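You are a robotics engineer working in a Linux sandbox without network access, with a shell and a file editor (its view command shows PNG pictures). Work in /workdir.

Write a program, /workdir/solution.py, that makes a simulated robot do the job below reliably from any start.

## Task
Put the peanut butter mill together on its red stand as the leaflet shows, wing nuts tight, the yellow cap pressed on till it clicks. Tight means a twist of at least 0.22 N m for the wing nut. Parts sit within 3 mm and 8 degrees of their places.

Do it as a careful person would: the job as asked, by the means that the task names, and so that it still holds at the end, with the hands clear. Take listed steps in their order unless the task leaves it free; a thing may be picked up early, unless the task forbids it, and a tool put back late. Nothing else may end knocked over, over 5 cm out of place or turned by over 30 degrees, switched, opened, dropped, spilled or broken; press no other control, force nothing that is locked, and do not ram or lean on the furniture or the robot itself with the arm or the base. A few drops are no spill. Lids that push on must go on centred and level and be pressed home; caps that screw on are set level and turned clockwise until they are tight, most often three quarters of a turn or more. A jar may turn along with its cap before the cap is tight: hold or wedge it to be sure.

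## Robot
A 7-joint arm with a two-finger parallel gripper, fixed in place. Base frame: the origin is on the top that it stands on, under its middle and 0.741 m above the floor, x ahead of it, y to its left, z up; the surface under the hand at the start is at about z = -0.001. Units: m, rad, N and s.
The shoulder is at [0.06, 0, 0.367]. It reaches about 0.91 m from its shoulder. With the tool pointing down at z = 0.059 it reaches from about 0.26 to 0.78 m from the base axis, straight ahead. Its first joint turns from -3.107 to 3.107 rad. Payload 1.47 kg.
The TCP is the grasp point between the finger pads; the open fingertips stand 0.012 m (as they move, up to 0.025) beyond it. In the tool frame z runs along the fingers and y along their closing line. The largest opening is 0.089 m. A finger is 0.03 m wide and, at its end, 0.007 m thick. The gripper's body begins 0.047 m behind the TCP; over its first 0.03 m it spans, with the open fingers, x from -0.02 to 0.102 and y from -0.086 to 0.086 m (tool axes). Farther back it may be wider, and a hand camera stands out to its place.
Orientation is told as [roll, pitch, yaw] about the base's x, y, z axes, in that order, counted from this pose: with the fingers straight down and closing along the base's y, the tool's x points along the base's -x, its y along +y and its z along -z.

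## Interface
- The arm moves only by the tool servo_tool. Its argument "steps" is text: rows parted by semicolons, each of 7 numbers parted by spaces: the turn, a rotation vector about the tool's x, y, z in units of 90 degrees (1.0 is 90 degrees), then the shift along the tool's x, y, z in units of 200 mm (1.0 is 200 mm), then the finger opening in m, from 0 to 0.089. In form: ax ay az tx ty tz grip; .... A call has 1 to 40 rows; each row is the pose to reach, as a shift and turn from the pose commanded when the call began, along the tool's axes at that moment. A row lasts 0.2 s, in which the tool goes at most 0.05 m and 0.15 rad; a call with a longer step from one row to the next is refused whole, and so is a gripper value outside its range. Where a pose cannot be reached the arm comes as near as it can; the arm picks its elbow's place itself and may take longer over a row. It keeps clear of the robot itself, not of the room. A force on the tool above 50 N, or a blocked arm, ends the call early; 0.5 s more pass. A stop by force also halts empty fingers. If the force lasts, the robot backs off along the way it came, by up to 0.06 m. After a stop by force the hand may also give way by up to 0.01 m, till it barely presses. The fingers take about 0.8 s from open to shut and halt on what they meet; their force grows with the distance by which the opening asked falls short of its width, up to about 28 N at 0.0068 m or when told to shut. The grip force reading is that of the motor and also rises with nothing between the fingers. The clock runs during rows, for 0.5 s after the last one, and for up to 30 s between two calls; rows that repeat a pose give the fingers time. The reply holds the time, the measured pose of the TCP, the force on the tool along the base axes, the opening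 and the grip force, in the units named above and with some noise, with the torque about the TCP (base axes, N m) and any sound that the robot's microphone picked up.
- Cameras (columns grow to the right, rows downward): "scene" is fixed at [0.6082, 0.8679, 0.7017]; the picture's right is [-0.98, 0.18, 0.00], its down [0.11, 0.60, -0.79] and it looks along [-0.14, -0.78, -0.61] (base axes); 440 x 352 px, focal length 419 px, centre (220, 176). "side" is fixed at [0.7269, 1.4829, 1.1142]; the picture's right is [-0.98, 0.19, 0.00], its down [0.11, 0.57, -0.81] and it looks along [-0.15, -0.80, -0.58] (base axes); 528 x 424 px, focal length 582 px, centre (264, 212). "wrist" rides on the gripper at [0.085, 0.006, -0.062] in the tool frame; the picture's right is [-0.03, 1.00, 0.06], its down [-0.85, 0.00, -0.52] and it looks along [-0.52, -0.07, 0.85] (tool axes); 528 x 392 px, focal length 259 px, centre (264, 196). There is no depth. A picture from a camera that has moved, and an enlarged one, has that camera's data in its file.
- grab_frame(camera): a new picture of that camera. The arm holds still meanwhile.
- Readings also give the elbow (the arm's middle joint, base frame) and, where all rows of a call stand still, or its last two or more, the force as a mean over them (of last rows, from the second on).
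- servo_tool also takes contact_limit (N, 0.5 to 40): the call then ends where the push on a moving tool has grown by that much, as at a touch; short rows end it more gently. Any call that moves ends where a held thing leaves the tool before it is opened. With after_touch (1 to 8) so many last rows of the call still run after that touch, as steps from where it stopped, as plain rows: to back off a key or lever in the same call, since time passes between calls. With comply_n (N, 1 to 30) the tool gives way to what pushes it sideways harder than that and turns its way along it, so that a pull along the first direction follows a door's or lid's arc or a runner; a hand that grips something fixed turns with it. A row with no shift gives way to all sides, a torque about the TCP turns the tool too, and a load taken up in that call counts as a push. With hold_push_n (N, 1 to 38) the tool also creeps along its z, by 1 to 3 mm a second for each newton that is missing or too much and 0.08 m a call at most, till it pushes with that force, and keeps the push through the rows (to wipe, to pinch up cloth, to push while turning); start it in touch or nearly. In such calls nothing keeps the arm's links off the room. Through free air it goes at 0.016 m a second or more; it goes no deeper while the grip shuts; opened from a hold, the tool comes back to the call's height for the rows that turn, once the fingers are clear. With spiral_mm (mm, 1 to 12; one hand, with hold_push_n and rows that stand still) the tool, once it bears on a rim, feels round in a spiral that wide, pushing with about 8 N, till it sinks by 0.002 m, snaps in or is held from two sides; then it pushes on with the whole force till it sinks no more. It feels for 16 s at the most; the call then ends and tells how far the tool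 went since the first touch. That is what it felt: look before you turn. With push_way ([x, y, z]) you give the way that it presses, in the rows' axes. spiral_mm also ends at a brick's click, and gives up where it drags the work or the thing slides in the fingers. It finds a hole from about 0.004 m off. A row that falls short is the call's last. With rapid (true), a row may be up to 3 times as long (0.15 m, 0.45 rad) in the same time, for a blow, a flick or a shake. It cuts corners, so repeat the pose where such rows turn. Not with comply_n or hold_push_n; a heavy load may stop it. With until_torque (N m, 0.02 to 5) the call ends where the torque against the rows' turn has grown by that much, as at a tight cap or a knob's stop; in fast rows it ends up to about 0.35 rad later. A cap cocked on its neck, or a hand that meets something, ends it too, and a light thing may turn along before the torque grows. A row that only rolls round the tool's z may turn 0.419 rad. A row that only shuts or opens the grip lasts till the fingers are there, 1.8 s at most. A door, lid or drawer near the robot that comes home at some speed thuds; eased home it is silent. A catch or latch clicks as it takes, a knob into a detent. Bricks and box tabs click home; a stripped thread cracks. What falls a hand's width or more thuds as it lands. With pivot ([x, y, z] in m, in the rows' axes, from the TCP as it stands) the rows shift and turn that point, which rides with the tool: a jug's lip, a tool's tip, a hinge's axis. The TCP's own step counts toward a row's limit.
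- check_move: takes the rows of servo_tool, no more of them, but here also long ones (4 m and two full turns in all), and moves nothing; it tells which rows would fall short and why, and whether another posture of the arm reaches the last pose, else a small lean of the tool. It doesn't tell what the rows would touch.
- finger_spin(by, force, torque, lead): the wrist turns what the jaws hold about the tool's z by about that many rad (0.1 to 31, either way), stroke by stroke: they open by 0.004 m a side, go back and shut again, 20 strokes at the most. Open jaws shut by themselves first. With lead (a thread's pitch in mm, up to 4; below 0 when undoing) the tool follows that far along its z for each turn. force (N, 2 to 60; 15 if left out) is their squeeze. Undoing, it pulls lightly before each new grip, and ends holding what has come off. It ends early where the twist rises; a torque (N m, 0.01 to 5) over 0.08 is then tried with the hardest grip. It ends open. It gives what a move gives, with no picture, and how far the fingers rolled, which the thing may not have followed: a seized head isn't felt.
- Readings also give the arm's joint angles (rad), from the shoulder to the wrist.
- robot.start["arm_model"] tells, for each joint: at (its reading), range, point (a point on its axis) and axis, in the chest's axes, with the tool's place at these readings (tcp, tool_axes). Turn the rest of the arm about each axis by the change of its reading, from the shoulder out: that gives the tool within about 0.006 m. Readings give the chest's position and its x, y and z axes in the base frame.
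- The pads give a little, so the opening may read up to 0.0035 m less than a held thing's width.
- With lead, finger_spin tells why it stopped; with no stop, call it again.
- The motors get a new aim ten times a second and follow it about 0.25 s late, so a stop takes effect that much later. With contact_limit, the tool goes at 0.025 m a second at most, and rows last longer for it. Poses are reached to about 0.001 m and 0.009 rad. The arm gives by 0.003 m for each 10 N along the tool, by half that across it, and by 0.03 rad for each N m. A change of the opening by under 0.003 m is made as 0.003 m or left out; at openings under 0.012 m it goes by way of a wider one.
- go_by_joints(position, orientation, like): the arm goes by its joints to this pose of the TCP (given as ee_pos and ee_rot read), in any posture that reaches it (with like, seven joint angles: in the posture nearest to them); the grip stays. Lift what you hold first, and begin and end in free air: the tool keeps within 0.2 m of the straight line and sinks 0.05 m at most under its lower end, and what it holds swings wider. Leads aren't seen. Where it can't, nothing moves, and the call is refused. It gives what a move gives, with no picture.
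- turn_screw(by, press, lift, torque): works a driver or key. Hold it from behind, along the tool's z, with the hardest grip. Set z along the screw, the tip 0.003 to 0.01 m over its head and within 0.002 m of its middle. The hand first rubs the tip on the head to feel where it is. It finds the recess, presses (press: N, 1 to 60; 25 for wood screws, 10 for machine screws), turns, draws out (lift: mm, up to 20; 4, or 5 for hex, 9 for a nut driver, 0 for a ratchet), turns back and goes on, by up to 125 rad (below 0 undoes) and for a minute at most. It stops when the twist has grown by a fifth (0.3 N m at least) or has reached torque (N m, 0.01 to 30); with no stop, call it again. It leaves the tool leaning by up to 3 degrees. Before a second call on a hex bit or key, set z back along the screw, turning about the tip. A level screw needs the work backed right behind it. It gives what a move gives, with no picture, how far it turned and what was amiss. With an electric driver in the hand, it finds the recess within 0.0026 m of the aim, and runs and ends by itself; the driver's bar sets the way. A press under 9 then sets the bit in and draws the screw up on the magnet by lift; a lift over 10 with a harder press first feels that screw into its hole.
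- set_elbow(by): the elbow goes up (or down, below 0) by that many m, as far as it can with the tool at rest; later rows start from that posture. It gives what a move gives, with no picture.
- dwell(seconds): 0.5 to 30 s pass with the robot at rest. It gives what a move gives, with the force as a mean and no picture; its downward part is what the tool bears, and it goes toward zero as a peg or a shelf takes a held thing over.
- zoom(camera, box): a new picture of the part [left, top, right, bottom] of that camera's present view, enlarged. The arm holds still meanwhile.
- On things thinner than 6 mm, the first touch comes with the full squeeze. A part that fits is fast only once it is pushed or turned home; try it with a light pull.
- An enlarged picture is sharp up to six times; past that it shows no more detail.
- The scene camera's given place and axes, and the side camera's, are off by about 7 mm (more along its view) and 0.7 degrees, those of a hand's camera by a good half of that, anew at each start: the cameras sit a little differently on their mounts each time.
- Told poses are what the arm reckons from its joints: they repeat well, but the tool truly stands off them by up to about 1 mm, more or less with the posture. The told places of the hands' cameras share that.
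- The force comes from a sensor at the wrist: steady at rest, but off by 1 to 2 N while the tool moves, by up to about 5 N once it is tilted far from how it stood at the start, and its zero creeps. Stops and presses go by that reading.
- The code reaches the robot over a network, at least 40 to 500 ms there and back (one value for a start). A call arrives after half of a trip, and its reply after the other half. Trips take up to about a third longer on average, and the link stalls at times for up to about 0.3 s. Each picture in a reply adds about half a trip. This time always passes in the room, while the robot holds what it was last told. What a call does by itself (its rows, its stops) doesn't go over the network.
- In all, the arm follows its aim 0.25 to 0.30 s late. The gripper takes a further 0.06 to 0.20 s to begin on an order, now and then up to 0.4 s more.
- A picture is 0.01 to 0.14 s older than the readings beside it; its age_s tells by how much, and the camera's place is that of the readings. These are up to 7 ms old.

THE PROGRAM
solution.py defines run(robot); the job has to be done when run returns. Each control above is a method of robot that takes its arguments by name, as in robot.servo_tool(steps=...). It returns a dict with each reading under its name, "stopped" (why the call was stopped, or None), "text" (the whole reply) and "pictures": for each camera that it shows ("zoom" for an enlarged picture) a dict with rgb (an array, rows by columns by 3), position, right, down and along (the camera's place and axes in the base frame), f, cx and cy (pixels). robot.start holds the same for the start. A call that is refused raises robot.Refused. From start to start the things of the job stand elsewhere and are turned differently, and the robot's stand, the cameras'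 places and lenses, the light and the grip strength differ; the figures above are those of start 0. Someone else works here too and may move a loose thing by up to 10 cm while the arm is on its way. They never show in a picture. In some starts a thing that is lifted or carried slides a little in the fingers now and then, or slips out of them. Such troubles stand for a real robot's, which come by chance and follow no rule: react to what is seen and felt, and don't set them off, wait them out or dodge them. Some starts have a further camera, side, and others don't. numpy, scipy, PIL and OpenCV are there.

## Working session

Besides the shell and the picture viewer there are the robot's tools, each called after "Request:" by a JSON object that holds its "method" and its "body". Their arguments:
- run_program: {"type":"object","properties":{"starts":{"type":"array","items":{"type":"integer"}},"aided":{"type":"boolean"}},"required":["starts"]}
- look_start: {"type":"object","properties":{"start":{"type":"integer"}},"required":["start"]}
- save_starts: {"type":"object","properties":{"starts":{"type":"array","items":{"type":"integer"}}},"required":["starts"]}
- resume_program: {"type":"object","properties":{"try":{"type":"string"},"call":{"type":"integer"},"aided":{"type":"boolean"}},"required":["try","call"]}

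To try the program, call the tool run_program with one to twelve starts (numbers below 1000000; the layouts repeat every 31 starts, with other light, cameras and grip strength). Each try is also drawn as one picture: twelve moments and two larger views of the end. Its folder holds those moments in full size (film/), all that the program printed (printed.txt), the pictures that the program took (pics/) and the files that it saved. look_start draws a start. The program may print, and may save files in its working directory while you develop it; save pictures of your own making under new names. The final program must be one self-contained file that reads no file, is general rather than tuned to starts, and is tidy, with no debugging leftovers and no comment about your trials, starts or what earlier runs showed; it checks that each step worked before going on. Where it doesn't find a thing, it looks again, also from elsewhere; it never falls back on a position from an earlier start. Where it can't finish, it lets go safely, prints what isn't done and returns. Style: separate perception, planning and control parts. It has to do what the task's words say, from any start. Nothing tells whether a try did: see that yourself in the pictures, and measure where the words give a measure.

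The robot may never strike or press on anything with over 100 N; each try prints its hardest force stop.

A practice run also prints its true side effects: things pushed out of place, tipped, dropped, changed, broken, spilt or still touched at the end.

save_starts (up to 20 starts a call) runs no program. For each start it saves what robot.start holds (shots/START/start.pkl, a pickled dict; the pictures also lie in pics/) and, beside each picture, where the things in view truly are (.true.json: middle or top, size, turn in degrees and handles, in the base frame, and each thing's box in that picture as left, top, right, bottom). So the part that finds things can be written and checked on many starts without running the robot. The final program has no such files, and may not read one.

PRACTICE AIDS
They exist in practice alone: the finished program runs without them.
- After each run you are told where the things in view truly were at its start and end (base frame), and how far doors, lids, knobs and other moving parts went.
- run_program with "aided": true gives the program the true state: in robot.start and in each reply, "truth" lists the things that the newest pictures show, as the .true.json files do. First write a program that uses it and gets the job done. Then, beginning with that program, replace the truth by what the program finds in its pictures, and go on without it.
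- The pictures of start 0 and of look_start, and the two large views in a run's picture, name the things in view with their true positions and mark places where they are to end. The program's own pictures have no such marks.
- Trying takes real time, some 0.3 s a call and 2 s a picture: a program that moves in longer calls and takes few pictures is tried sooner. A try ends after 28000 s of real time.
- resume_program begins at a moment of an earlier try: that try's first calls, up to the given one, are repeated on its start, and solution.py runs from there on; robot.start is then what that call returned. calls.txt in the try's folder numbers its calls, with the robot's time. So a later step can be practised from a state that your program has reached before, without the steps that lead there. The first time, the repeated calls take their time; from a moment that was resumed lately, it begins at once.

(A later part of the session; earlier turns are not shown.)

```bash
cd /workdir && cat src/30_view.py src/37_inhand.py
```

```text
# =============================================================================
# Perception: pictures, and fitting shapes to their edges
# =============================================================================

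class View:
    """A picture with the pose of its camera, and the hand as it stood then."""

    def __init__(self, picture, correction=Pose(), hand=None):
        axes = np.column_stack([picture[k] for k in ("right", "down", "along")])
        self.told = Pose(np.array(picture["position"], float), turn(turn_vector(axes)))
        self.pose = self.told @ correction
        self.rgb = np.ascontiguousarray(picture["rgb"])
        self.f = float(picture["f"])
        self.centre = np.array([picture["cx"], picture["cy"]]) - 0.5
        self.size = np.array(self.rgb.shape[1::-1])
        self.hand = hand
        self._smooth, self._grain = {}, {}

    def project(self, points):
        local = self.pose.local(points)
        return local[..., :2] / np.maximum(local[..., 2:], 1e-4) * self.f + self.centre

    def rays(self, pixels):
        flat = (np.asarray(pixels, float) - self.centre) / self.f
        return np.concatenate([flat, np.ones_like(flat[..., :1])], -1) @ self.pose.R.T

    def on_level(self, pixels, z):
        rays = self.rays(pixels)
        return self.pose.p + rays * (z - self.pose.p[2]) / np.minimum(rays[..., 2:], -1e-3)

    def shows(self, pixels, margin=2):
        return ((pixels >= margin) & (pixels <= self.size - 1 - margin)).all(-1)

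    def open_pixels(self, bodies=()):
        """A mask of the pixels that the hand and these bodies leave free."""
        mask = np.ones(self.size[::-1], np.uint8)
        for body in (self.hand, *bodies):
            for piece in body.shape.pieces:
                points = body.pose.apply(piece.skin * body.scale)
                points = points[self.pose.local(points)[:, 2] > 0.015]
                if len(points):
                    hull = cv2.convexHull(self.project(points).astype(np.int32))
                    cv2.fillConvexPoly(mask, hull, 0)
                    cv2.polylines(mask, [hull], True, 0, int(5 * MM / self.pixel_size(points.mean(0))) + 2)
        return mask

    def pixel_size(self, point):
        return max(self.pose.local(point)[2], 0.02) / self.f

    def smooth(self, sigma):
        """The blurred picture, with its dark tones spread out."""
        if sigma not in self._smooth:
            tones = np.log(self.rgb.astype(np.float32) + 40)
            self._smooth[sigma] = cv2.GaussianBlur(tones, (0, 0), sigma)
        return self._smooth[sigma]

    def grain(self, sigma):
        """Per pixel the doubled angle of its edge, as a vector up to 1 long for a clear edge."""
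        if sigma not in self._grain:
            gx, gy = (cv2.Sobel(self.smooth(sigma), cv2.CV_32F, *d, scale=0.125)
                      for d in ((1, 0), (0, 1)))
            xx, yy, xy = (gx * gx).sum(2), (gy * gy).sum(2), (gx * gy).sum(2)
            floor = 5 * float(np.median((xx + yy)[::3, ::3])) + 1e-6
            self._grain[sigma] = np.dstack([xx - yy, 2 * xy]) / (xx + yy + floor)[..., None], floor
        return self._grain[sigma]


def sample(image, pixels):
    """The image's values at these pixels."""
    flat = pixels.reshape(-1, 2).astype(np.float32)
    grid = np.resize(flat, (len(flat) // 1024 + 1, 1024, 2))
    values = cv2.remap(image, grid, None, cv2.INTER_LINEAR, borderMode=cv2.BORDER_REPLICATE)
    return values.reshape(-1, *image.shape[2:])[:len(flat)].reshape(pixels.shape[:-1] + image.shape[2:])


@dataclass
class Outline:
    """The edge points of a body that a view shows; share is what others leave of them."""
    points: np.ndarray
    pixels: np.ndarray
    normals: np.ndarray
    weights: np.ndarray
    share: float

    def doubled(self):
        nx, ny = self.normals.T
        return np.c_[nx * nx - ny * ny, 2 * nx * ny]


def outline(body, view, others=()):
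    eye = view.pose.p
    points, tangents = body.edges(eye)
    weights = norm(np.cross(tangents, unit(points - eye)))
    own = ~body.hides(points, eye) & (weights > 0.15)
    points, tangents, weights = points[own], tangents[own], weights[own]
    pixels = view.project(points)
    seen = view.shows(pixels)
    for other in (*others, view.hand):
        if other is not None and seen.any():
            seen[seen] = ~other.hides(points[seen], eye)
    along = unit(view.project(points + tangents * 0.1 * MM) - pixels)[seen]
    return Outline(points[seen], pixels[seen], along[:, ::-1] * [1, -1], weights[seen],
                   weights[seen].sum() / max(weights.sum(), 1e-9))


def support(body, views, others=(), sigma=1.0):
    """How well the pictures' edges bear out the body (up to 1), and how much of it is in view."""
    total = weight = share = 0.0
    for view in views:
        line = outline(body, view, others)
        share += line.share / len(views)
        if len(line.points):
            steps = np.array([-1.0, 0.0, 1.0])[:, None, None] * line.normals
            agreement = (sample(view.grain(sigma)[0], line.pixels + steps) * line.doubled()).sum(-1)
            total += agreement.max(0) @ line.weights
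            weight += line.weights.sum()
    return total / (weight + 3), share


def colour(body, views, others=()):
    """The body's lightness against its surroundings, and its warmth (red over blue)."""
    found = []
    for view in views:
        points = body.skin
        seen = view.shows(view.project(points))
        for other in (body, view.hand, *others):
            seen &= ~other.hides(points, view.pose.p)
        if seen.sum() > 5:
            around = body.middle + 2 * body.radius * towards(circle(24))
            own, ground = (np.median(sample(view.smooth(0.5), view.project(p)), 0)
                           for p in (0.85 * points[seen] + 0.15 * body.middle, around))
            found.append((own[:2].mean() - ground[:2].mean(), own[0] - own[2]))
    return np.mean(found, 0) if found else np.zeros(2)


def edge_offsets(view, line, reach):
    """For each outline point: how far off (pixels) the nearest clear edge is, and how clear."""
    sigma = 0.8 if reach < 5 else 1.5
    steps = np.arange(-np.ceil(reach) - 1.5, np.ceil(reach) + 1.75, 0.5)
    across = line.pixels[:, None] + steps[None, :, None] * line.normals[:, None]
    along = (line.normals[:, ::-1] * [1, -1])[:, None]
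    tones = sum(sample(view.smooth(sigma), across + k * along) for k in (-1.5, 0, 1.5)) / 3
    slope = norm(tones[:, 2:] - tones[:, :-2])
    before, here, after = slope[:, :-2], slope[:, 1:-1], slope[:, 2:]
    clear = here ** 2 / (here ** 2 + view.grain(sigma)[1])
    merit = np.where((here >= before) & (here >= after),
                     clear * here ** 0.3 * np.exp(-(steps[2:-2] / reach) ** 2), 0)
    pick = np.arange(len(merit)), merit.argmax(1)
    bend = np.maximum(2 * here[pick] - before[pick] - after[pick], 1e-9)
    offsets = steps[2:-2][pick[1]] + np.clip(0.25 * (after[pick] - before[pick]) / bend, -0.5, 0.5)
    return offsets, np.where(merit[pick] > 0, clear[pick], 0)


FREEDOMS = ("x", "y", "z", "roll", "pitch", "yaw", "scale")


def refine(body, views, others=(), reach=2 * MM, axes=np.eye(3), **spreads):
    """Fits a body to the edges near its outline.

    The keywords name what may change (FREEDOMS, along and about the given axes) and
    by how much it is expected to.
    """
    free = [FREEDOMS.index(name) for name in spreads]
    prior = 1 / np.array(list(spreads.values())) ** 2
    moved = np.zeros(len(free))
    for narrowing in (1, 1, 0.6, 0.4, 0.2, 0, 0):
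        matrix, vector, middle = np.diag(prior), -prior * moved, body.middle
        for view in views:
            line = outline(body, view, others)
            if len(line.points) < 5:
                continue
            pixels = np.clip(narrowing * reach / view.pixel_size(middle), 1.5, 25)
            offsets, clear = edge_offsets(view, line, pixels)
            local = view.pose.local(line.points)
            inward = -(line.normals * local[:, :2]).sum(1) / local[:, 2]
            pull = np.c_[line.normals, inward] @ view.pose.R.T * (view.f / local[:, 2:])
            lever = line.points - middle
            rates = np.c_[pull @ axes, np.cross(lever, pull) @ axes, (lever * pull).sum(1)][:, free]
            weights = 0.3 * line.weights * clear / (1 + (offsets / (0.4 * pixels)) ** 2)
            matrix = matrix + rates.T @ (weights[:, None] * rates)
            vector = vector + rates.T @ (weights * offsets)
        step = np.zeros(7)
        step[free] = np.linalg.solve(matrix, vector)
        moved += step[free]
        pose = body.pose.turned(axes @ step[3:6], middle)
        pose = pose.shifted(axes @ step[:3] + step[6] * (pose.p - middle))
        body = Body(body.shape, pose, body.scale * (1 + step[6]))
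    return body


def scan(bodies, views, reach, grain, others=(), plane=(X, Y), keep=1):
    """Slides each body over a plane and gives the best-fitting (score, body) pairs.

    The grain is the coarseness of the search, as a length.
    """
    steps = np.arange(-reach, reach + grain / 4, grain / 2)
    shifts = (steps[:, None, None] * plane[0] + steps[None, :, None] * plane[1]).reshape(-1, 3)
    shifts = shifts[norm(shifts) <= reach]
    middle, layers = bodies[0].middle, []
    for view in views:
        wanted = 0.6 * grain / view.pixel_size(middle)
        sigma = min((1.0, 1.5, 2.2, 3.3, 5.0), key=lambda s: abs(np.log(s / wanted)))
        stride = max(1, int(sigma))
        half = int(1.3 * reach / view.pixel_size(middle) / stride) + 2
        padded = np.pad(view.grain(sigma)[0][::stride, ::stride], ((half,) * 2, (half,) * 2, (0, 0)))
        layers.append((view, stride, half, padded))
    found = []
    for body in bodies:
        total, weight = np.zeros(len(shifts)), 3.0
        for view, stride, half, padded in layers:
            line = outline(body, view, others)
            if len(line.points) < 5:
                continue
            cells = np.round(line.pixels / stride).astype(int)
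            cells = np.minimum(cells, (view.size - 1) // stride)
            (u0, v0), (u1, v1) = cells.min(0), cells.max(0) + 1
            pattern = np.zeros((v1 - v0, u1 - u0, 2), np.float32)
            np.add.at(pattern, (cells[:, 1] - v0, cells[:, 0] - u0),
                      line.doubled() * line.weights[:, None])
            scores = cv2.matchTemplate(padded[v0:v1 + 2 * half, u0:u1 + 2 * half], pattern,
                                       cv2.TM_CCORR)
            anchor = line.points.mean(0)
            total += sample(scores, (view.project(anchor + shifts) - view.project(anchor)) / stride + half)
            weight += line.weights.sum()
        best = total.argmax()
        found.append((total[best] / weight, body.at(body.pose.shifted(shifts[best]))))
    return sorted(found, key=lambda pair: -pair[0])[:keep]


# =============================================================================
# Perception: the part in the hand, and its place on the mill
# =============================================================================

def level_axes(tool):
    """Towards the camera's side, along the closing line, and up."""
    across = unit(tool.R[:, 1] * [1, 1, 0])
    return np.column_stack([np.cross(across, Z), across, Z])


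def locate_held(kind, body, view, others):
    """Where the picture shows a held part that should be as the body is, or None."""
    axes = level_axes(view.hand.pose)
    fit = refine(body, [view], others, 1.5 * MM, axes, x=1 * MM, y=1 * MM, z=0.1 * MM, pitch=0.004, yaw=0.1)
    score = support(fit, [view], others)[0]
    pads = view.hand.pose.apply(0.02 * Z)
    guesses = [body.at(body.pose.turned(axes[:, 1] * angle, pads)) for angle in np.arange(-0.3, 0.31, 0.05)]
    for _, guess in scan(guesses, [view], 0.012, 0.8 * MM, others, axes.T[::2], keep=2):
        slid = refine(guess, [view], others, 1 * MM, axes, x=3 * MM, y=1 * MM, z=3 * MM, pitch=0.1, yaw=0.1)
        slid_score = support(slid, [view], others)[0] - 0.05
        if slid_score > score:
            fit, score = slid, slid_score
    return fit if score > 0.4 else None
```

```bash
cd /workdir && cat src/35_survey.py src/50_plan.py
```

```text
# =============================================================================
# Perception: the survey of the table
# =============================================================================

class Chart:
    """A square grid on a level plane."""

    def __init__(self, middle, half, cell):
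        self.corner, self.cell, self.count = middle - half * (X + Y), cell, int(2 * half / cell)

    def points(self, cells):
        return self.corner + np.asarray(cells, float) @ [X, Y] * self.cell

    def cells(self, points):
        return (points - self.corner)[..., :2] / self.cell

    def draw(self, view, image):
        """An image of that view as it falls on the plane."""
        lens = np.array([[view.f, 0, view.centre[0]], [0, view.f, view.centre[1]], Z])
        plane = np.column_stack([X * self.cell, Y * self.cell, self.corner - view.pose.p])
        return cv2.warpPerspective(image, lens @ view.pose.R.T @ plane, (self.count,) * 2,
                                   flags=cv2.INTER_LINEAR | cv2.WARP_INVERSE_MAP)

    def peaks(self, image, apart, least):
        """The places of the image's peaks, highest first."""
        image = image.astype(np.float32)
        while image.max() > least:
            cell = cv2.minMaxLoc(image)[3]
            yield self.points(cell)
            cv2.circle(image, cell, int(apart / self.cell), least - 1, -1)


def find_stand(views, near):
    """The stand, from the reddest places that the views show, or None."""
    chart = Chart(near * [1, 1, 0] + 0.07 * Z, 0.6, 5 * MM)
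    red = seen = 0
    for view in views:
        mask = chart.draw(view, view.open_pixels())
        red, seen = red + mask * (chart.draw(view, view.smooth(2.2)) @ [1, -1, 0]), seen + mask
    red = cv2.blur(red / np.maximum(seen, 1), (19, 19))
    for place in itertools.islice(chart.peaks(red, 0.08, 0.1), 4):
        guesses = [Body(STAND, Pose(place - 0.075 * Z, turn(Z * yaw)), 0.96) for yaw in circle(30)]
        fits = [refine(body, views, reach=8 * MM, x=0.02, y=0.02, z=0.003, yaw=0.2, scale=0.03)
                for _, body in scan(guesses, views, 0.05, 6 * MM, keep=4)]
        score, stand = max(((support(fit, views)[0], fit) for fit in fits), key=lambda pair: pair[0])
        if score > 0.35:
            return stand
    return None


def grain_matches(views, chart):
    """Pairs of views, with the pixels at which both show the same spots of the table's grain."""
    grid = np.array(list(itertools.product(range(20, chart.count - 20, 32), repeat=2)), np.float32)
    maps = []
    for view in views:
        tones = chart.draw(view, view.smooth(0.5).mean(2))
        detail = tones - cv2.GaussianBlur(tones, (0, 0), 4)
        detail /= np.sqrt(cv2.GaussianBlur(detail ** 2, (0, 0), 4)) + 1e-3
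        free = sample(cv2.erode(chart.draw(view, view.open_pixels()), np.ones((35, 35))), grid) > 0
        maps.append((view, np.clip(128 + 40 * detail, 0, 255).astype(np.uint8), free))
    for (a, map_a, free_a), (b, map_b, free_b) in itertools.combinations(maps, 2):
        cells = grid[free_a & free_b]
        if len(cells) < 10:
            continue
        moved, found, error = cv2.calcOpticalFlowPyrLK(map_a, map_b, cells, None, winSize=(31, 31), maxLevel=2)
        good = (found.ravel() > 0) & (error.ravel() < 22)
        if good.sum() >= 5:
            yield a, a.project(chart.points(cells[good])), b, b.project(chart.points(moved[good]))


def calibrate(views, middle, table_z=None):
    """The camera's offset from its told pose, and the table's height, at which the views agree."""
    def adopt(numbers):
        correction = Pose(numbers[:3], turn(numbers[3:6]))
        for view in views:
            view.pose = view.told @ correction
        return correction, numbers[6] if table_z is None else table_z

    def misfit(numbers):
        z = adopt(numbers)[1]
        gaps = [(a.on_level(in_a, z) - b.on_level(in_b, z))[:, :2].ravel() for a, in_a, b, in_b in matches]
        return np.concatenate([*gaps, 0.03 * numbers]) / MM

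    numbers = np.zeros(7)
    for cell, tolerance in ((4 * MM, 2.0), (2.5 * MM, 0.6), (1.5 * MM, 0.3), (1.5 * MM, 0.3)):
        matches = list(grain_matches(views, Chart(np.r_[middle[:2], adopt(numbers)[1]], 0.45, cell)))
        numbers = least_squares(misfit, numbers, loss="cauchy", f_scale=tolerance, x_scale=MM).x
    return adopt(numbers)


def find_leaflet(views, stand):
    """The leaflet, which stands behind the stand and faces it, or None."""
    best = 0.4, None
    for x, y in itertools.product((0, -0.12, 0.12, -0.24, 0.24), (0.34, 0.46)):
        place = stand.pose.apply(x * X + y * Y)
        guesses = [Body(LEAFLET, Pose(place, turn(Z * (stand.pose.yaw + yaw))), scale)
                   for yaw in np.arange(-0.2, 0.21, 0.05) for scale in (0.94, 1.0, 1.06)]
        for _, guess in scan(guesses, views, 0.09, 12 * MM, keep=3):
            fit = refine(guess, views, reach=0.02, x=0.05, y=0.05, yaw=0.2, scale=0.1)
            best = max(best, (support(fit, views)[0], fit), key=lambda pair: pair[0])
        if best[0] > 0.75:
            break
    return best[1]


def middle_value(layers):
    """The median of the layers where they are not NaN, and 0 where all are."""
    layers = np.sort(layers, 0)
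    count = np.isfinite(layers).sum(0, keepdims=True)
    pair = [np.take_along_axis(layers, np.maximum(count - k, 0) // 2, 0)[0] for k in (0, 1)]
    return np.nan_to_num(sum(pair) / 2)


def find_table_edge(views, stand, fixed):
    """The corners of the wooden top round the stand."""
    chart = Chart(stand.pose.p, 0.8, 5 * MM)
    warmth = middle_value([np.where(chart.draw(view, view.open_pixels(fixed)),
                                    chart.draw(view, view.smooth(1.5)) @ [1, 0, -1], np.nan) for view in views])
    near = slice(chart.count // 2 - 40, chart.count // 2 + 40)
    wood = np.uint8(warmth > 0.65 * np.percentile(warmth[near, near], 60))
    labels = cv2.connectedComponents(cv2.morphologyEx(wood, cv2.MORPH_OPEN, np.ones((13, 13))))[1]
    top = labels == np.bincount(labels[near, near].ravel())[1:].argmax() + 1
    return chart.points(cv2.boxPoints(cv2.minAreaRect(cv2.findNonZero(np.uint8(top)))))


class TableMap:
    """The table's colours, scaled so that bare wood varies by about 1, where no known body covers it."""

    def __init__(self, views, chart, corners, known):
        top = np.zeros((chart.count,) * 2, np.uint8)
        cv2.fillConvexPoly(top, np.int32(chart.cells(corners)), 1)
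        layers = [np.full((*top.shape, 3), np.nan, np.float32)]
        for view in views:
            mask = cv2.erode(top & chart.draw(view, view.open_pixels(known)), None) > 0
            if mask.sum() > 500:
                tones = chart.draw(view, view.smooth(0.5))
                layers.append(np.where(mask[..., None], tones - np.median(tones[mask], 0), np.nan))
        self.chart, self.seen = chart, np.isfinite(layers).any(0)[..., 0]
        colours = middle_value(layers)[tuple(distance_transform_edt(~self.seen, return_indices=True)[1])]
        wood = (colours - cv2.blur(colours, (21, 21)))[self.seen][::3]
        for _ in range(6):
            spread = wood.T @ wood / (len(wood) + 1) + 0.01 ** 2 * np.eye(3) + 0.04 ** 2
            whiten = np.linalg.cholesky(np.linalg.inv(spread))
            wood = wood[norm(wood @ whiten) < 3]
        self.colours = np.uint8(np.clip(128 + 4 * colours @ whiten, 0, 255))

    def spots(self, radius):
        """Places where a patch of about that radius stands out, the clearest first."""
        cells = radius / self.chart.cell
        around = cv2.medianBlur(self.colours, int(2 * cells) * 2 + 1)
        contrast = np.minimum(norm(np.float32(self.colours) - around) / 4, 6) * self.seen
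        return self.chart.peaks(cv2.GaussianBlur(contrast, (0, 0), 0.3 * cells), 1.1 * radius, 1.6)


def clearest(views, place, others, count=4):
    """The views that show a place from nearest, one for each camera position."""
    ring = place + 0.01 * Z + 0.015 * towards(circle(6))
    chosen = []
    for view in sorted(views, key=lambda v: (round(norm(v.pose.p - place), 2), norm(v.project(place) - v.size / 2))):
        if len(chosen) < count and all(norm(view.pose.p - v.pose.p) > 0.02 for v in chosen):
            seen = view.shows(view.project(ring), 10)
            for body in (view.hand, *others):
                seen = seen & ~body.hides(ring, view.pose.p) if seen.any() else seen
            if seen.sum() >= 4:
                chosen.append(view)
    return chosen


def likeness(kind, body, views, others):
    """How much the pictures look like that kind of thing in the body's place (up to 1)."""
    score, share = support(body, views, others)
    seen = colour(body, views, others)
    off = np.abs(seen - np.clip(seen, *np.transpose([kind.lightness, kind.warmth]))).sum()
    return score * min(1.0, share / 0.35) - min(0.4, 2 * off)


def best_fit(kind, guesses, views, others, reach, grain):
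    """The likeness and the body of the best guess, once slid over the table and refined."""
    rolling = {"pitch": 0.1} if kind.period and abs(guesses[0].pose.tilt - np.pi / 2) < 0.02 else {}
    fits = [refine(guess, views, others, 1.5 * grain, turn(Z * guess.pose.yaw), x=0.01, y=0.01, yaw=0.3, **rolling)
            for _, guess in scan(guesses, views, reach, grain, others, keep=2)]
    return max(((likeness(kind, fit, views, others), fit) for fit in fits), key=lambda pair: pair[0])


SEEN, SURE = 0.5, 0.72


@dataclass(eq=False)
class Part:
    """A loose thing; its body is None while its place is not known."""
    kind: Kind
    body: Body = None
    fitted: bool = False


class Scene:
    """What is known of the table and of the things on it."""

    def __init__(self, stand, leaflet, views):
        self.stand, self.scale, self.table_z = stand, stand.scale, stand.pose.p[2]
        self.fixed = [stand, leaflet, Body(ROBOT_BASE, Pose())]
        self.wall = Body(WALL, leaflet.pose)
        self.corners = find_table_edge(views, stand, self.fixed)
        self.parts = [Part(kind) for kind in KINDS for _ in range(kind.count)]

    def bodies(self, *but):
        return self.fixed + [part.body for part in self.parts if part.body and part not in but]

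    def of_kind(self, kind):
        return [part for part in self.parts if part.kind is kind]

    def missing(self, *kinds):
        return [part for part in self.parts if part.kind in kinds and not part.body]

    def match(self, kind, tilt, place, views, reach):
        radius = kind.shape.radius
        grain = np.clip(0.08 * radius, 1.5 * MM, 5 * MM)
        period = kind.period if tilt % 180 == 0 else 2 * np.pi
        count = 3 if period == HEX else max(1, int(np.ceil(period * radius / grain / 2.5)))
        guesses = [kind.resting(place, turn(Z * yaw) @ turn(X * np.radians(tilt)), self.scale)
                   for yaw in circle(count, period)]
        return best_fit(kind, guesses, views, self.bodies(), reach, grain)

    def identify(self, coarse, fine, middle, half, fallen):
        """Looks for the missing parts in a square of the table; if fallen, on any of their faces."""
        chart = Chart(np.r_[middle[:2], self.table_z], half, 2 * MM)
        for kinds, radius, reach, tries in (((UPPER, HOPPER, PLATE, BLOCK), 0.045, 0.04, 6),
                                            ((CRANK, SPINDLE), 0.022, 0.075, 12),
                                            ((WORM, BUSH, RING, NUT, CAP, SPACER, SPRING), 0.013, 0.018, 14)):
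            self.spot_spindle(fine)
            parts, finds = self.missing(*kinds), []
            if not parts:
                continue
            spots = TableMap(coarse, chart, self.corners, self.bodies()).spots(radius)
            for place in itertools.islice(spots, tries + 2 * len(parts)):
                views = clearest(fine, place, self.bodies())
                if not views or not self.missing(*kinds) or self.is_taken(place):
                    continue
                here = [(*self.match(kind, tilt, place, views, reach), kind) for kind in kinds
                        if self.missing(kind) for tilt in kind.tilts[:None if fallen else 1]]
                self.assign(here, SURE)
                finds += here
            self.assign(finds, SEEN)

    def is_taken(self, place):
        return any(norm((part.body.skin - place)[:, :2]).min() < 6 * MM for part in self.parts
                   if part.body and not part.fitted)

    def assign(self, finds, least):
        for score, body, kind in sorted(finds, key=lambda find: -find[0]):
            if score > least and self.missing(kind) and not any(body.overlaps(b) for b in self.bodies()):
                self.missing(kind)[0].body = body

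    def spot_spindle(self, views):
        """Looks for the missing spindle in its block."""
        block = self.of_kind(BLOCK)[0].body
        for part in self.missing(SPINDLE) if block else ():
            views = clearest(views, block.point(0, 0, 90), self.fixed)
            guesses = [Body(SPINDLE.shape, Pose(block.point(0, 0, 5), turn(Z * yaw)), self.scale)
                       for yaw in circle(4, HEX)]
            if views:
                score, body = best_fit(SPINDLE, guesses, views, self.bodies(), 3 * MM, 1.5 * MM)
                part.body = body if score > 0.4 else None

    def refit(self, part, view):
        """Corrects a loose part's place from a close picture; forgets it if it is not there."""
        yaws = circle(8, HEX) - HEX / 2 if part.kind.period == HEX and part.body.pose.tilt < 0.1 else [0]
        yaws = (0, -0.35, 0.35) if part.kind is NUT else yaws
        guesses = [part.body.at(part.body.pose @ Pose(R=turn(Z * yaw))) for yaw in yaws]
        score, body = best_fit(part.kind, guesses, [view], self.bodies(part), 7 * MM, 1 * MM)
        part.body = body if score > 0.4 else None
        return part.body is not None

    def review(self, view):
        """Forgets the loose parts that the view shows to be gone; tells whether there were any."""
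        gone = []
        for part in self.parts:
            if part.body and not part.fitted and view.pixel_size(part.body.middle) < 1.4 * MM:
                others = self.bodies(part)
                if support(part.body, [view], others)[1] > 0.7:
                    fit = refine(part.body, [view], others, 3 * MM, x=2 * MM, y=2 * MM, yaw=0.1)
                    gone += [part] * int(support(fit, [view], others)[0] < 0.3)
        for part in gone:
            part.body = None
        return bool(gone)


# =============================================================================
# Planning: the arm's reach, the hand's room, routes and grasps
# =============================================================================

class ArmModel:
    """Forward and inverse kinematics from the model that the robot tells."""

    def __init__(self, start):
        model = start["arm_model"]
        chest = Pose(np.array(start["chest position"]),
                     turn(turn_vector(np.array(start["chest axes"]).T)))
        self.home = np.array(model["at"])
        self.low, self.high = np.array(model["range"]).T + [[0.06], [-0.06]]
        self.low[3] = 0.52
        self.low[6] += 0.12
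        self.high[6] -= 0.12
        self.points = chest.apply(np.array(model["point"]))
        self.axes = unit(np.array(model["axis"]) @ chest.R.T)
        self.tool = chest @ Pose(np.array(model["tcp"]),
                                 turn(turn_vector(np.array(model["tool_axes"]).T)))
        self.shoulder = self.points[0]

    def forward(self, joints):
        """The tool's pose, and a point on each joint's axis and that axis."""
        link, points, axes = Pose(), [], []
        for point, axis, angle in zip(self.points, self.axes, joints - self.home):
            points.append(link.apply(point))
            axes.append(link.R @ axis)
            rotation = turn(axis * angle)
            link = link @ Pose(point - rotation @ point, rotation)
        return link @ self.tool, np.array(points), np.array(axes)

    def bearing(self, point):
        return heading(point - self.shoulder)

    def span(self, point):
        return norm((point - self.shoulder)[..., :2])

    def awkwardness(self, joints):
        """Grows from 0 to 1 as a joint nears its limit or the wrist straightens."""
        slack = min((joints - self.low).min(), (self.high - joints).min(), abs(joints[5]))
        return max(0.0, 1 - slack / 0.3)

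    def solve(self, pose, seed=None):
        """Joint angles for the pose, with the elbow up and little twist in the arm, or None."""
        wrist = pose.p - 0.25 * pose.R[:, 2]
        if norm(wrist - self.shoulder) > 0.725:
            return None
        bearing = self.bearing(wrist)
        joints = np.array([bearing, 0.2, 0, 1.8, 0, 0.9, wrap(bearing - heading(pose.R[:, 1]) - np.pi / 2)]
                          if seed is None else seed, float)
        twist = np.array([0, 0, 1.0, 0, 0.6, 0, 0])
        for round_ in range(40):
            tool, points, axes = self.forward(joints)
            error = np.r_[pose.p - tool.p, 0.3 * cv2.Rodrigues(pose.R @ tool.R.T)[0].ravel()]
            if round_ > 8 * (seed is None) and np.abs(error).max() < 1e-4:
                break
            rates = np.vstack([np.cross(axes, tool.p - points).T, 0.3 * axes.T])
            ease = -0.7 * twist * joints * (round_ < 8)
            step = ease + rates.T @ np.linalg.solve(rates @ rates.T + 1e-5 * np.eye(6), error - rates @ ease)
            joints += step / max(1.0, np.abs(step).max() / 0.4)
        else:
            return None
        if seed is None:
            joints[6] = wrap(joints[6])
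        return joints if self.allows(joints, points) else None

    def allows(self, joints, points):
        return ((joints > self.low) & (joints < self.high)).all() and norm((points[3] - CAMERA_POST)[:2]) > 0.11


PAD_HALF = 16 * MM
FULL_OPENING = 89 * MM


def fingertip(opening):
    """How far the fingertips stand beyond the TCP."""
    return np.interp(opening / MM, (0, 10, 20, 30, 40, 55, 70, 89),
                     (24.4, 25.2, 25.4, 25.1, 24.2, 22.1, 18.7, 12.1)) * MM


@lru_cache(maxsize=None)
def finger_boxes(opening_mm):
    """The fingers and their links as boxes in the tool frame (mm)."""
    y, tip = opening_mm / 2, fingertip(opening_mm * MM) / MM
    one = [(-16, 16, y, y + 7.5, tip - 41, tip), (-9, 9, y + 7, y + 15, tip - 45, tip - 8),
           (-14.5, 14.5, min(y + 4, 22), y + 19, -50, tip - 40), (-7, 7, y + 17, y + 35, -70, tip - 46),
           (-7, 7, y + 30, min(y + 52, 87), -95, tip - 58)]
    return np.array(one + [(x0, x1, -y1, -y0, z0, z1) for x0, x1, y0, y1, z0, z1 in one])


@lru_cache(maxsize=None)
def finger_shape(opening_mm):
    return Shape(*(box(*b, step=20) for b in finger_boxes(opening_mm)), box(-26, 26, -53, 53, -90, -47, step=20))


class Room:
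    """Tells how much room the hand, the arm and a held thing have among some bodies."""

    def __init__(self, bodies, table_z, camera):
        self.points = np.vstack([b.skin for b in bodies])
        self.tree = cKDTree(self.points)
        self.table_z = table_z
        x, y, z = camera.apply(-16 * MM * Z) / MM
        self.bulk = np.array([(-26, 26, -53, 53, -85, -47), (-37, 37, -53, 53, -150, -85),
                              (-58, -33, -18, 18, -121, -82), (30, x, y - 12, y + 12, -130, z - 5),
                              (x - 19, x + 19, y - 17, y + 17, z - 19, z + 19), (-44, 44, -58, 58, -300, -150)])

    def for_hand(self, tool, opening, enough=0.03):
        """The least gap round the hand; its bulk counts as a little bigger."""
        fingers = finger_boxes(round(opening / MM))
        boxes = np.vstack([fingers, self.bulk]) * MM
        spare = np.r_[np.zeros(len(fingers)), np.full(len(self.bulk), 3 * MM)]
        middles, halves = (boxes[:, ::2] + boxes[:, 1::2]) / 2, (boxes[:, 1::2] - boxes[:, ::2]) / 2
        centres = tool.apply(middles)
        over_table = centres[:, 2] - halves @ np.abs(tool.R[2]) - self.table_z
        if over_table.min() < 0:
            return over_table.min()
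        gap = min(enough, (over_table - spare)[len(fingers):].min())
        nearest = self.tree.query(centres, distance_upper_bound=0.25)[0] - norm(halves) - spare
        for k in np.argsort(nearest):
            if nearest[k] > gap or gap < 0:
                break
            near = self.tree.query_ball_point(centres[k], norm(halves[k]) + gap + spare[k] + 1e-6)
            out = np.abs(tool.local(self.points[near]) - middles[k]) - halves[k]
            gap = min(gap, (norm(np.maximum(out, 0)) + np.minimum(out.max(1), 0)).min() - spare[k])
        return gap

    def for_points(self, points, enough=0.03):
        return min(enough, self.tree.query(points, distance_upper_bound=enough)[0].min())

    def for_arm(self, joint_points, enough=0.03):
        thickness = 0.075
        return self.for_points(np.linspace(joint_points[3], joint_points[5], 8), enough + thickness) - thickness


def plan_route(model, room, start, goal, opening, load=None):
    """Postures that lead from start to goal in straight joint moves through free air, or None.

    The load is a held body, placed in the tool frame.
    """
    def gap(joints):
        tool, points, _ = model.forward(joints)
        gaps = [room.for_hand(tool, opening), room.for_arm(points),
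                tool.apply(fingertip(opening) * Z)[2] - room.table_z]
        if load is not None:
            skin = tool.apply(load.skin[::5])
            gaps += [room.for_points(skin), skin[:, 2].min() - room.table_z]
        return min(gaps)

    def detours(joints):
        tool = model.forward(joints)[0]
        inner = model.shoulder + 0.42 * towards(model.bearing(tool.p))
        places = (tool.p + 0.1 * Z, np.r_[(tool.p + inner)[:2] / 2, 0.3], np.r_[inner[:2], 0.47])
        options = (model.solve(Pose(place, tool.R), joints) for place in places)
        return [option for option in options if option is not None]

    @lru_cache(maxsize=None)
    def is_free(a, b):
        count = int(np.abs(nodes[b] - nodes[a]) @ [0.6, 0.6, 0.4, 0.5, 0.25, 0.3, 0.15] / 0.035) + 2
        for share in spaced(count, 1):
            need = min(0.025, 0.7 * gaps[a] + 0.004 * share * count, 0.7 * gaps[b] + 0.004 * (1 - share) * count)
            if gap(nodes[a] + share * (nodes[b] - nodes[a])) < need:
                return False
        return True

    nodes = [start, goal]
    gaps = [gap(node) for node in nodes]
    if is_free(0, 1):
        return [goal]
    nodes += [node for node in detours(start) + detours(goal) if gap(node) > 0.025]
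    gaps += [0.03] * len(nodes)
    ways = [(0, *via, 1) for n in (1, 2, 3, 4) for via in itertools.permutations(range(2, len(nodes)), n)]
    ways.sort(key=lambda way: sum(0.3 + norm(nodes[a] - nodes[b]) for a, b in zip(way, way[1:])))
    for way in ways:
        if all(is_free(*sorted(leg)) for leg in zip(way, way[1:])):
            return [nodes[k] for k in way[1:]]
    return None
```

```bash
cd /workdir && cat src/52_grasp.py src/60_control.py
```

```text
@dataclass(frozen=True)
class Step:
    """A step of the leaflet, in the stand's axes (mm).

    The part goes down at x; its foot first meets the mill at the height entry and ends at seat.
    """
    kind: Kind
    entry: float
    seat: float
    x: float = 0.0


SPINDLE_TOP, STUD_TOP = 207.4, 136.0
STEPS = (Step(BUSH, 66, 44.3), Step(RING, 75, 75), Step(SPINDLE, 83, 47),
         Step(PLATE, SPINDLE_TOP, 88), Step(WORM, SPINDLE_TOP, 109.2),
         Step(SPACER, STUD_TOP, 80, -STUD_X), Step(SPACER, STUD_TOP, 80, STUD_X),
         Step(UPPER, SPINDLE_TOP, 97.9),
         Step(SPRING, STUD_TOP, 106.8, -STUD_X), Step(SPRING, STUD_TOP, 106.8, STUD_X),
         Step(NUT, STUD_TOP, 133, -STUD_X), Step(NUT, STUD_TOP, 133, STUD_X),
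         Step(HOPPER, SPINDLE_TOP, 112.3), Step(CRANK, SPINDLE_TOP, 175.2), Step(CAP, SPINDLE_TOP, 195.2))

PAD_SPOTS = np.array(list(itertools.product(np.arange(-14, 14.5), [0], -np.arange(2, 32, 0.4)))) * MM


@dataclass(frozen=True)
class Grip:
    """A way to take a part (mm): the pads lie on two lines along its axis, from low to top.

    The axis is ahead of the lines (towards the camera's side) and aside of them by that much.
    The camera's side faces any of the yaws, in the part's axes. The pads stay above floor.
    With a lean outside leans, the grip only serves to move the part about on the table.
    """
    width: float
    low: float
    top: float
    floor: float = None
    ahead: float = 0.0
    aside: float = 0.0
    yaws: tuple = tuple(circle(24))
    leans: tuple = (-0.25, 0.85)
    cost: float = 0.0

    def hold(self, body, yaw, axes, table_z):
        """The tool's best pose with these axes, and how firmly it holds (up to 1)."""
        across = towards(yaw + np.pi / 2)
        lines = np.array([[body.point(*(side * across - self.aside * across - self.ahead * towards(yaw) + z * Z))
                           for z in self.top + spaced(6, 1) * (self.low - self.top)]
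                          for side in (-self.width / 2, self.width / 2)])
        tips = lines[:, 0].mean(0) - PAD_SPOTS @ axes.T
        corners = tips[:, None] + PAD_HALF * np.outer((-1, 1), axes[:, 0])
        clear = (corners[..., 2] > table_z + 1.5 * MM).all(1)
        if axes[:, 2] @ body.pose.R[:, 2] < -0.3:
            clear &= (body.pose.local(corners)[..., 2] > (self.floor or self.low) * body.scale * MM).all(1)
        on_pads = (lines - tips[:, None, None]) @ axes
        inside = np.minimum(PAD_HALF - np.abs(on_pads[..., 0]), -on_pads[..., 2])
        firmness = np.clip(inside / (3 * MM), 0, 1).mean(2).min(1) * clear
        best = (firmness - 8 * np.abs(on_pads[..., 0].mean((1, 2))) + 2 * PAD_SPOTS[:, 2]
                + 20 * np.minimum(inside, 6 * MM).mean((1, 2))).argmax()
        return Pose(tips[best] - fingertip(self.width * body.scale * MM) * axes[:, 2], axes), firmness[best]


ACROSS, NO_LEAN = (np.pi / 2, -np.pi / 2), (9, 9)
GRIPS = {
    BUSH: [Grip(32, 23.4, 30.7), Grip(32, 21.7, 30.7, floor=2, leans=NO_LEAN)],
    RING: [Grip(32, 1.5, 8)],
    SPINDLE: [Grip(12, 105, 130, floor=95, yaws=tuple(circle(6) + HEX / 2), leans=(-0.5, 1.2)),
              Grip(12, 70, 90, floor=60, yaws=ACROSS, leans=(0.6, 1.3), cost=1.5)],
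    PLATE: [Grip(28, 10.5, 21.2)],
    WORM: [Grip(21, 46, 66, floor=42)],
    SPACER: [Grip(18, 6, 17.9, floor=3, ahead=-7), Grip(18, 6, 17.9, floor=2)],
    UPPER: [Grip(52, 11, 25.4)],
    SPRING: [Grip(15.7, 3, 15.7, floor=2)],
    NUT: [Grip(38, 12.6, 20.3, floor=-12, yaws=ACROSS, leans=(-1.4, 1.6))],
    HOPPER: [Grip(5.3, 48.5, 59, aside=side * 47.35) for side in (-1, 1)],
    CRANK: [Grip(14.6, 1.5, 7, ahead=38, yaws=(np.pi,)), Grip(25, 8.5, 20, cost=1.0)],
    CAP: [Grip(22.9, 3, 13)],
}
LEANS = (0, 0.2, -0.2, 0.4, -0.4, 0.55, 0.67, 0.8, 0.95, 1.1)


def holds(part, table_z):
    """The ways to hold a resting part: grip, lean against its axis, tool pose and cost."""
    pose = part.body.pose
    for grip in GRIPS[part.kind]:
        for yaw, lean in itertools.product(grip.yaws, LEANS):
            axes = leaning(pose.yaw + yaw, lean)
            own = pose.R.T @ axes
            if abs(own[2, 1]) < 0.1:
                tool, firmness = grip.hold(part.body, yaw, axes, table_z)
                if firmness > 0.15:
                    yield grip, np.arctan2(own[2, 0], -own[2, 2]), tool, grip.cost + 2 * (1 - firmness)


@dataclass
class Access:
    """The tool's poses from a grasp up into free air, and the opening that there is room for."""
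    path: list
    opening: float
    cost: float


@dataclass
class Transfer:
    """How a part is taken, and put where the goal is."""
    width: float
    source: Access
    target: Access
    goal: Body
    cost: float


class Planner:
    """Chooses grasps and places for the parts of a scene."""

    def __init__(self, model, scene, camera):
        self.model, self.scene, self.camera = model, scene, camera

    def room(self, *but):
        return Room(self.scene.bodies(*but) + [self.scene.wall], self.scene.table_z, self.camera)

    def strain(self, tool):
        """A cost for how far the wrist leans and turns."""
        twist = wrap(heading(tool.R[:, 0]) - self.model.bearing(tool.p))
        return 0.6 * abs(tool.R[2, 0]) - 0.2 * tool.R[2, 0] + 0.02 * twist ** 2

    def access(self, room, tool, openings, rise):
        """The best way to a grasp from which the part has to rise straight up, or None."""
        openings = [opening for opening in openings if room.for_hand(tool, opening[0], 1 * MM) > 0.8 * MM]
        joints = self.model.solve(tool) if openings else None
        if joints is None or room.for_arm(self.model.forward(joints)[1]) < 0.01:
            return None
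        risen, found = tool.shifted(rise * Z), []
        for way, extra in ((0.06 * Z, 0.0), (0.02 * Z - 0.08 * tool.R[:, 2], 0.1)):
            path = [tool, risen, risen.shifted(way)]
            postures = [self.model.solve(pose) for pose in path[1:]]
            if any(q is None or np.abs(q - joints).max() > 1.0 for q in postures):
                continue
            extra += 0.5 * max(self.model.awkwardness(q) for q in (joints, *postures))
            poses = [a.blend(b, share) for a, b, step in zip(path, path[1:], (0.012, 0.02))
                     for share in spaced(norm(b.p - a.p), step)]
            for opening, cost in openings:
                gap = min(room.for_hand(pose, opening, 6 * MM) for pose in poses)
                if gap > 1.2 * MM:
                    found.append(Access(path, opening, extra + cost + 1.5 * (1 - gap / (6 * MM)) ** 2))
                    if gap > 5 * MM:
                        return min(found, key=lambda access: access.cost)
        return min(found, key=lambda access: access.cost, default=None)

    def transfer(self, part, goals, rise=0.01, fitting=False):
        """The best transfer of a part to any of the goals (bodies), or None."""
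        room, itself = self.room(part), Room([part.body], -1.0, self.camera)
        lift = 0.045 if part.kind is SPINDLE else 0.01
        known, options, best = {}, [], None

        def access(tool, openings, height):
            key = (*np.round(np.r_[tool.p, tool.R.ravel()], 4), *openings)
            if key not in known:
                known[key] = self.access(room, tool, openings, height)
            return known[key]

        @lru_cache(maxsize=None)
        def openings(tool, width):
            return [(width + spare, cost) for spare, cost in ((16 * MM, 0.0), (7 * MM, 0.4))
                    if itself.for_hand(tool, width + spare, 1 * MM) > 0.5 * MM]

        for grip, lean, tool, cost in holds(part, self.scene.table_z):
            if not fitting or grip.leans[0] <= lean <= grip.leans[1]:
                hold, cost = part.body.pose.inverse() @ tool, cost + self.strain(tool)
                options += [(cost + self.strain(end), grip.width * part.body.scale * MM, tool, end, goal)
                            for goal in goals for end in [goal.pose @ hold] if end.R[2, 2] < 0.05]
        for cost, width, tool, end, goal in sorted(options, key=lambda option: option[0]):
            if best and cost > best.cost - 0.1:
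                break
            source = access(tool, openings(tool, width), lift)
            target = source and access(end, [(width + 7 * MM, 0.0)], rise)
            if target and (not best or cost + source.cost + target.cost < best.cost):
                best = Transfer(width, source, target, goal, cost + source.cost + target.cost)
        return best

    def seat(self, step):
        """The step's part as it sits in the end."""
        stand, spindle = self.scene.stand, self.scene.of_kind(SPINDLE)[0].body
        yaw = stand.pose.yaw
        if step.kind in (PLATE, WORM, CRANK):
            yaw += wrap(spindle.pose.yaw - yaw, HEX)
        return Body(step.kind.shape, Pose(stand.point(step.x, 0, step.seat), turn(Z * yaw)), stand.scale)

    def to_seat(self, part, step):
        seat = self.seat(step)
        count = round(2 * np.pi / step.kind.period) if step.kind.period and step.kind is not NUT else 24
        goals = [seat.at(seat.pose.turned(Z * yaw)) for yaw in circle(count)]
        return self.transfer(part, goals, (step.entry - step.seat + 10) * MM, fitting=True)

    def free_spots(self, part):
        """Roomy places on the table within easy reach, the best first."""
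        scene = self.scene
        chart = Chart(scene.stand.pose.p, 0.45, 0.015)
        places = chart.points(np.dstack(np.meshgrid(*[np.arange(chart.count)] * 2)))
        things = np.vstack([body.skin[::4, :2] for body in scene.bodies(part)])
        sides = unit(np.roll(scene.corners, -1, 0) - scene.corners)
        inward = np.cross(Z, sides) * np.sign(np.cross(sides[0], sides[1])[2])
        inside = ((places[..., None, :] - scene.corners) * inward).sum(-1).min(-1)
        merit = (np.minimum(cKDTree(things).query(places[..., :2])[0], 0.13)
                 - 0.2 * np.abs(self.model.span(places) - 0.47) - 0.05 * norm(places - part.body.middle))
        usable = ((inside > 0.12) & (np.abs(self.model.span(places) - 0.47) < 0.17)
                  & (scene.wall.pose.local(places)[..., 1] < -0.08))
        return list(itertools.islice(chart.peaks(np.where(usable, merit, -1), 0.08, -0.5), 4))

    def to_table(self, part):
        """A transfer that leaves the part more upright, or else where it is easier to take."""
        tilt = np.arctan2(*part.body.pose.R[2, 1:])
        spots, room = self.free_spots(part), self.room(part)

        def resting(spot, angle):
            return [part.kind.resting(spot, turn(Z * yaw) @ turn(X * angle), part.body.scale) for yaw in circle(24)]

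        def is_handy(body):
            """Whether the hand gets at the top of a lying body."""
            axes = leaning(heading(-body.pose.R[:, 2]), max(LEANS))
            tool = Pose(np.r_[body.middle[:2], self.scene.table_z + 0.017] - 0.025 * axes[:, 2], axes)
            access = self.access(room, tool, [(0.06, 0.0)], 0.01)
            return access and access.cost + self.strain(tool) < 0.8

        for angle in sorted(a for a in np.radians(part.kind.tilts) if abs(a) < abs(tilt) - 0.3):
            for spot in spots:
                plan = self.transfer(part, resting(spot, angle))
                if plan:
                    return plan
        for spot in spots:
            plan = self.transfer(part, [b for b in resting(spot, tilt) if abs(np.sin(tilt)) < 0.3 or is_handy(b)])
            if plan:
                return plan
        return None


# =============================================================================
# Control
# =============================================================================

class Setback(Exception):
    """A step did not work out; it may be tried again."""


class Arm:
    """Moves the arm and keeps track of its readings and of the pose last commanded."""

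    def __init__(self, robot):
        self.robot = robot
        self.model = ArmModel(robot.start)
        self.opening = min(robot.start["grip_width"], FULL_OPENING)
        self.read(robot.start)
        self.aim = self.tool

    def read(self, reply):
        self.tool = Pose(np.array(reply["ee_pos"]),
                         Rotation.from_euler("xyz", reply["ee_rot"]).as_matrix() @ TOOL_DOWN)
        self.joints = np.array(reply["joint angles"])
        self.force = np.array(reply.get("mean force", reply["ft_force"]))
        self.torque = np.array(reply["moment"])
        self.width = reply["grip_width"]
        self.told = reply["text"]
        self.stopped = reply["stopped"] or ("out of reach" if "out of reach" in self.told else None)

    def rows(self, poses, openings=None):
        rows = []
        for pose, opening in zip(poses, openings or itertools.repeat(self.opening)):
            step = self.aim.inverse() @ pose
            numbers = (*turn_vector(step.R) / (np.pi / 2), *step.p / 0.2, min(opening, 0.0888))
            rows.append(" ".join(f"{n:.6f}" for n in numbers))
        return "; ".join(rows)

    def follow(self, poses, openings=None, **options):
        """One servo call through these poses; tells whether it ran to its end."""
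        begin, end = self.aim, poses[-1]
        self.read(self.robot.servo_tool(steps=self.rows(poses, openings), **options))
        way = end.p - begin.p
        if "hold_push_n" in options or "comply_n" in options:
            self.aim = self.tool
        elif not self.stopped:
            self.aim = end
        elif "on the row's line" in self.stopped and begin.apart(end)[1] < 0.02:
            self.aim = begin.blend(end, (self.tool.p - begin.p) @ way / max(way @ way, 1e-12))
        else:
            self.aim = self.tool
        return not self.stopped

    def line(self, pose, step=0.03, swing=0.12):
        distance, angle = self.aim.apart(pose)
        count = int(np.clip(np.ceil(max(distance / step, angle / swing)), 1, 38))
        return [self.aim.blend(pose, (k + 1) / count) for k in range(count)]

    def move(self, pose, step=0.03, rest=0, **options):
        return self.follow(self.line(pose, step) + [pose] * rest, **options)

    def feel(self, pose, limit):
        """Moves slowly towards the pose; tells whether it got there without a touch."""
        return self.move(pose, 4 * MM, contact_limit=limit)

    def can_move(self, *poses):
        return "would fall short" not in self.robot.check_move(steps=self.rows(poses))["text"]

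    def grip(self, opening):
        opening = float(np.clip(opening, 0, FULL_OPENING))
        if abs(opening - self.opening) > 1 * MM:
            self.opening = opening
            self.follow([self.aim] * 2)

    def swing_to(self, pose, joints, halvings=3):
        """Goes to a pose by the joints, in the given posture; in shorter legs if it is refused."""
        angles = Rotation.from_matrix(pose.R @ TOOL_DOWN).as_euler("xyz")
        try:
            self.read(self.robot.go_by_joints(position=pose.p.tolist(), orientation=angles.tolist(),
                                              like=joints.tolist()))
        except self.robot.Refused:
            halfway = (self.joints + joints) / 2
            if not halvings or np.abs(joints - halfway).max() < 0.1:
                return self.move(pose)
            return (self.swing_to(self.model.forward(halfway)[0], halfway, halvings - 1)
                    and self.swing_to(pose, joints, halvings - 1))
        arrived = not self.stopped and self.tool.apart(pose)[0] < 5 * MM
        self.aim = pose if arrived else self.tool
        return arrived

    def travel(self, pose, room, load=None):
        """Goes to a pose through free air; tells whether it got there."""
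        goal = self.model.solve(pose)
        route = goal is not None and plan_route(self.model, room, self.joints, goal, self.width, load)
        if not route:
            return False
        poses = [self.model.forward(joints)[0] for joints in route[:-1]] + [pose]
        return all(self.swing_to(*leg) for leg in zip(poses, route))
```

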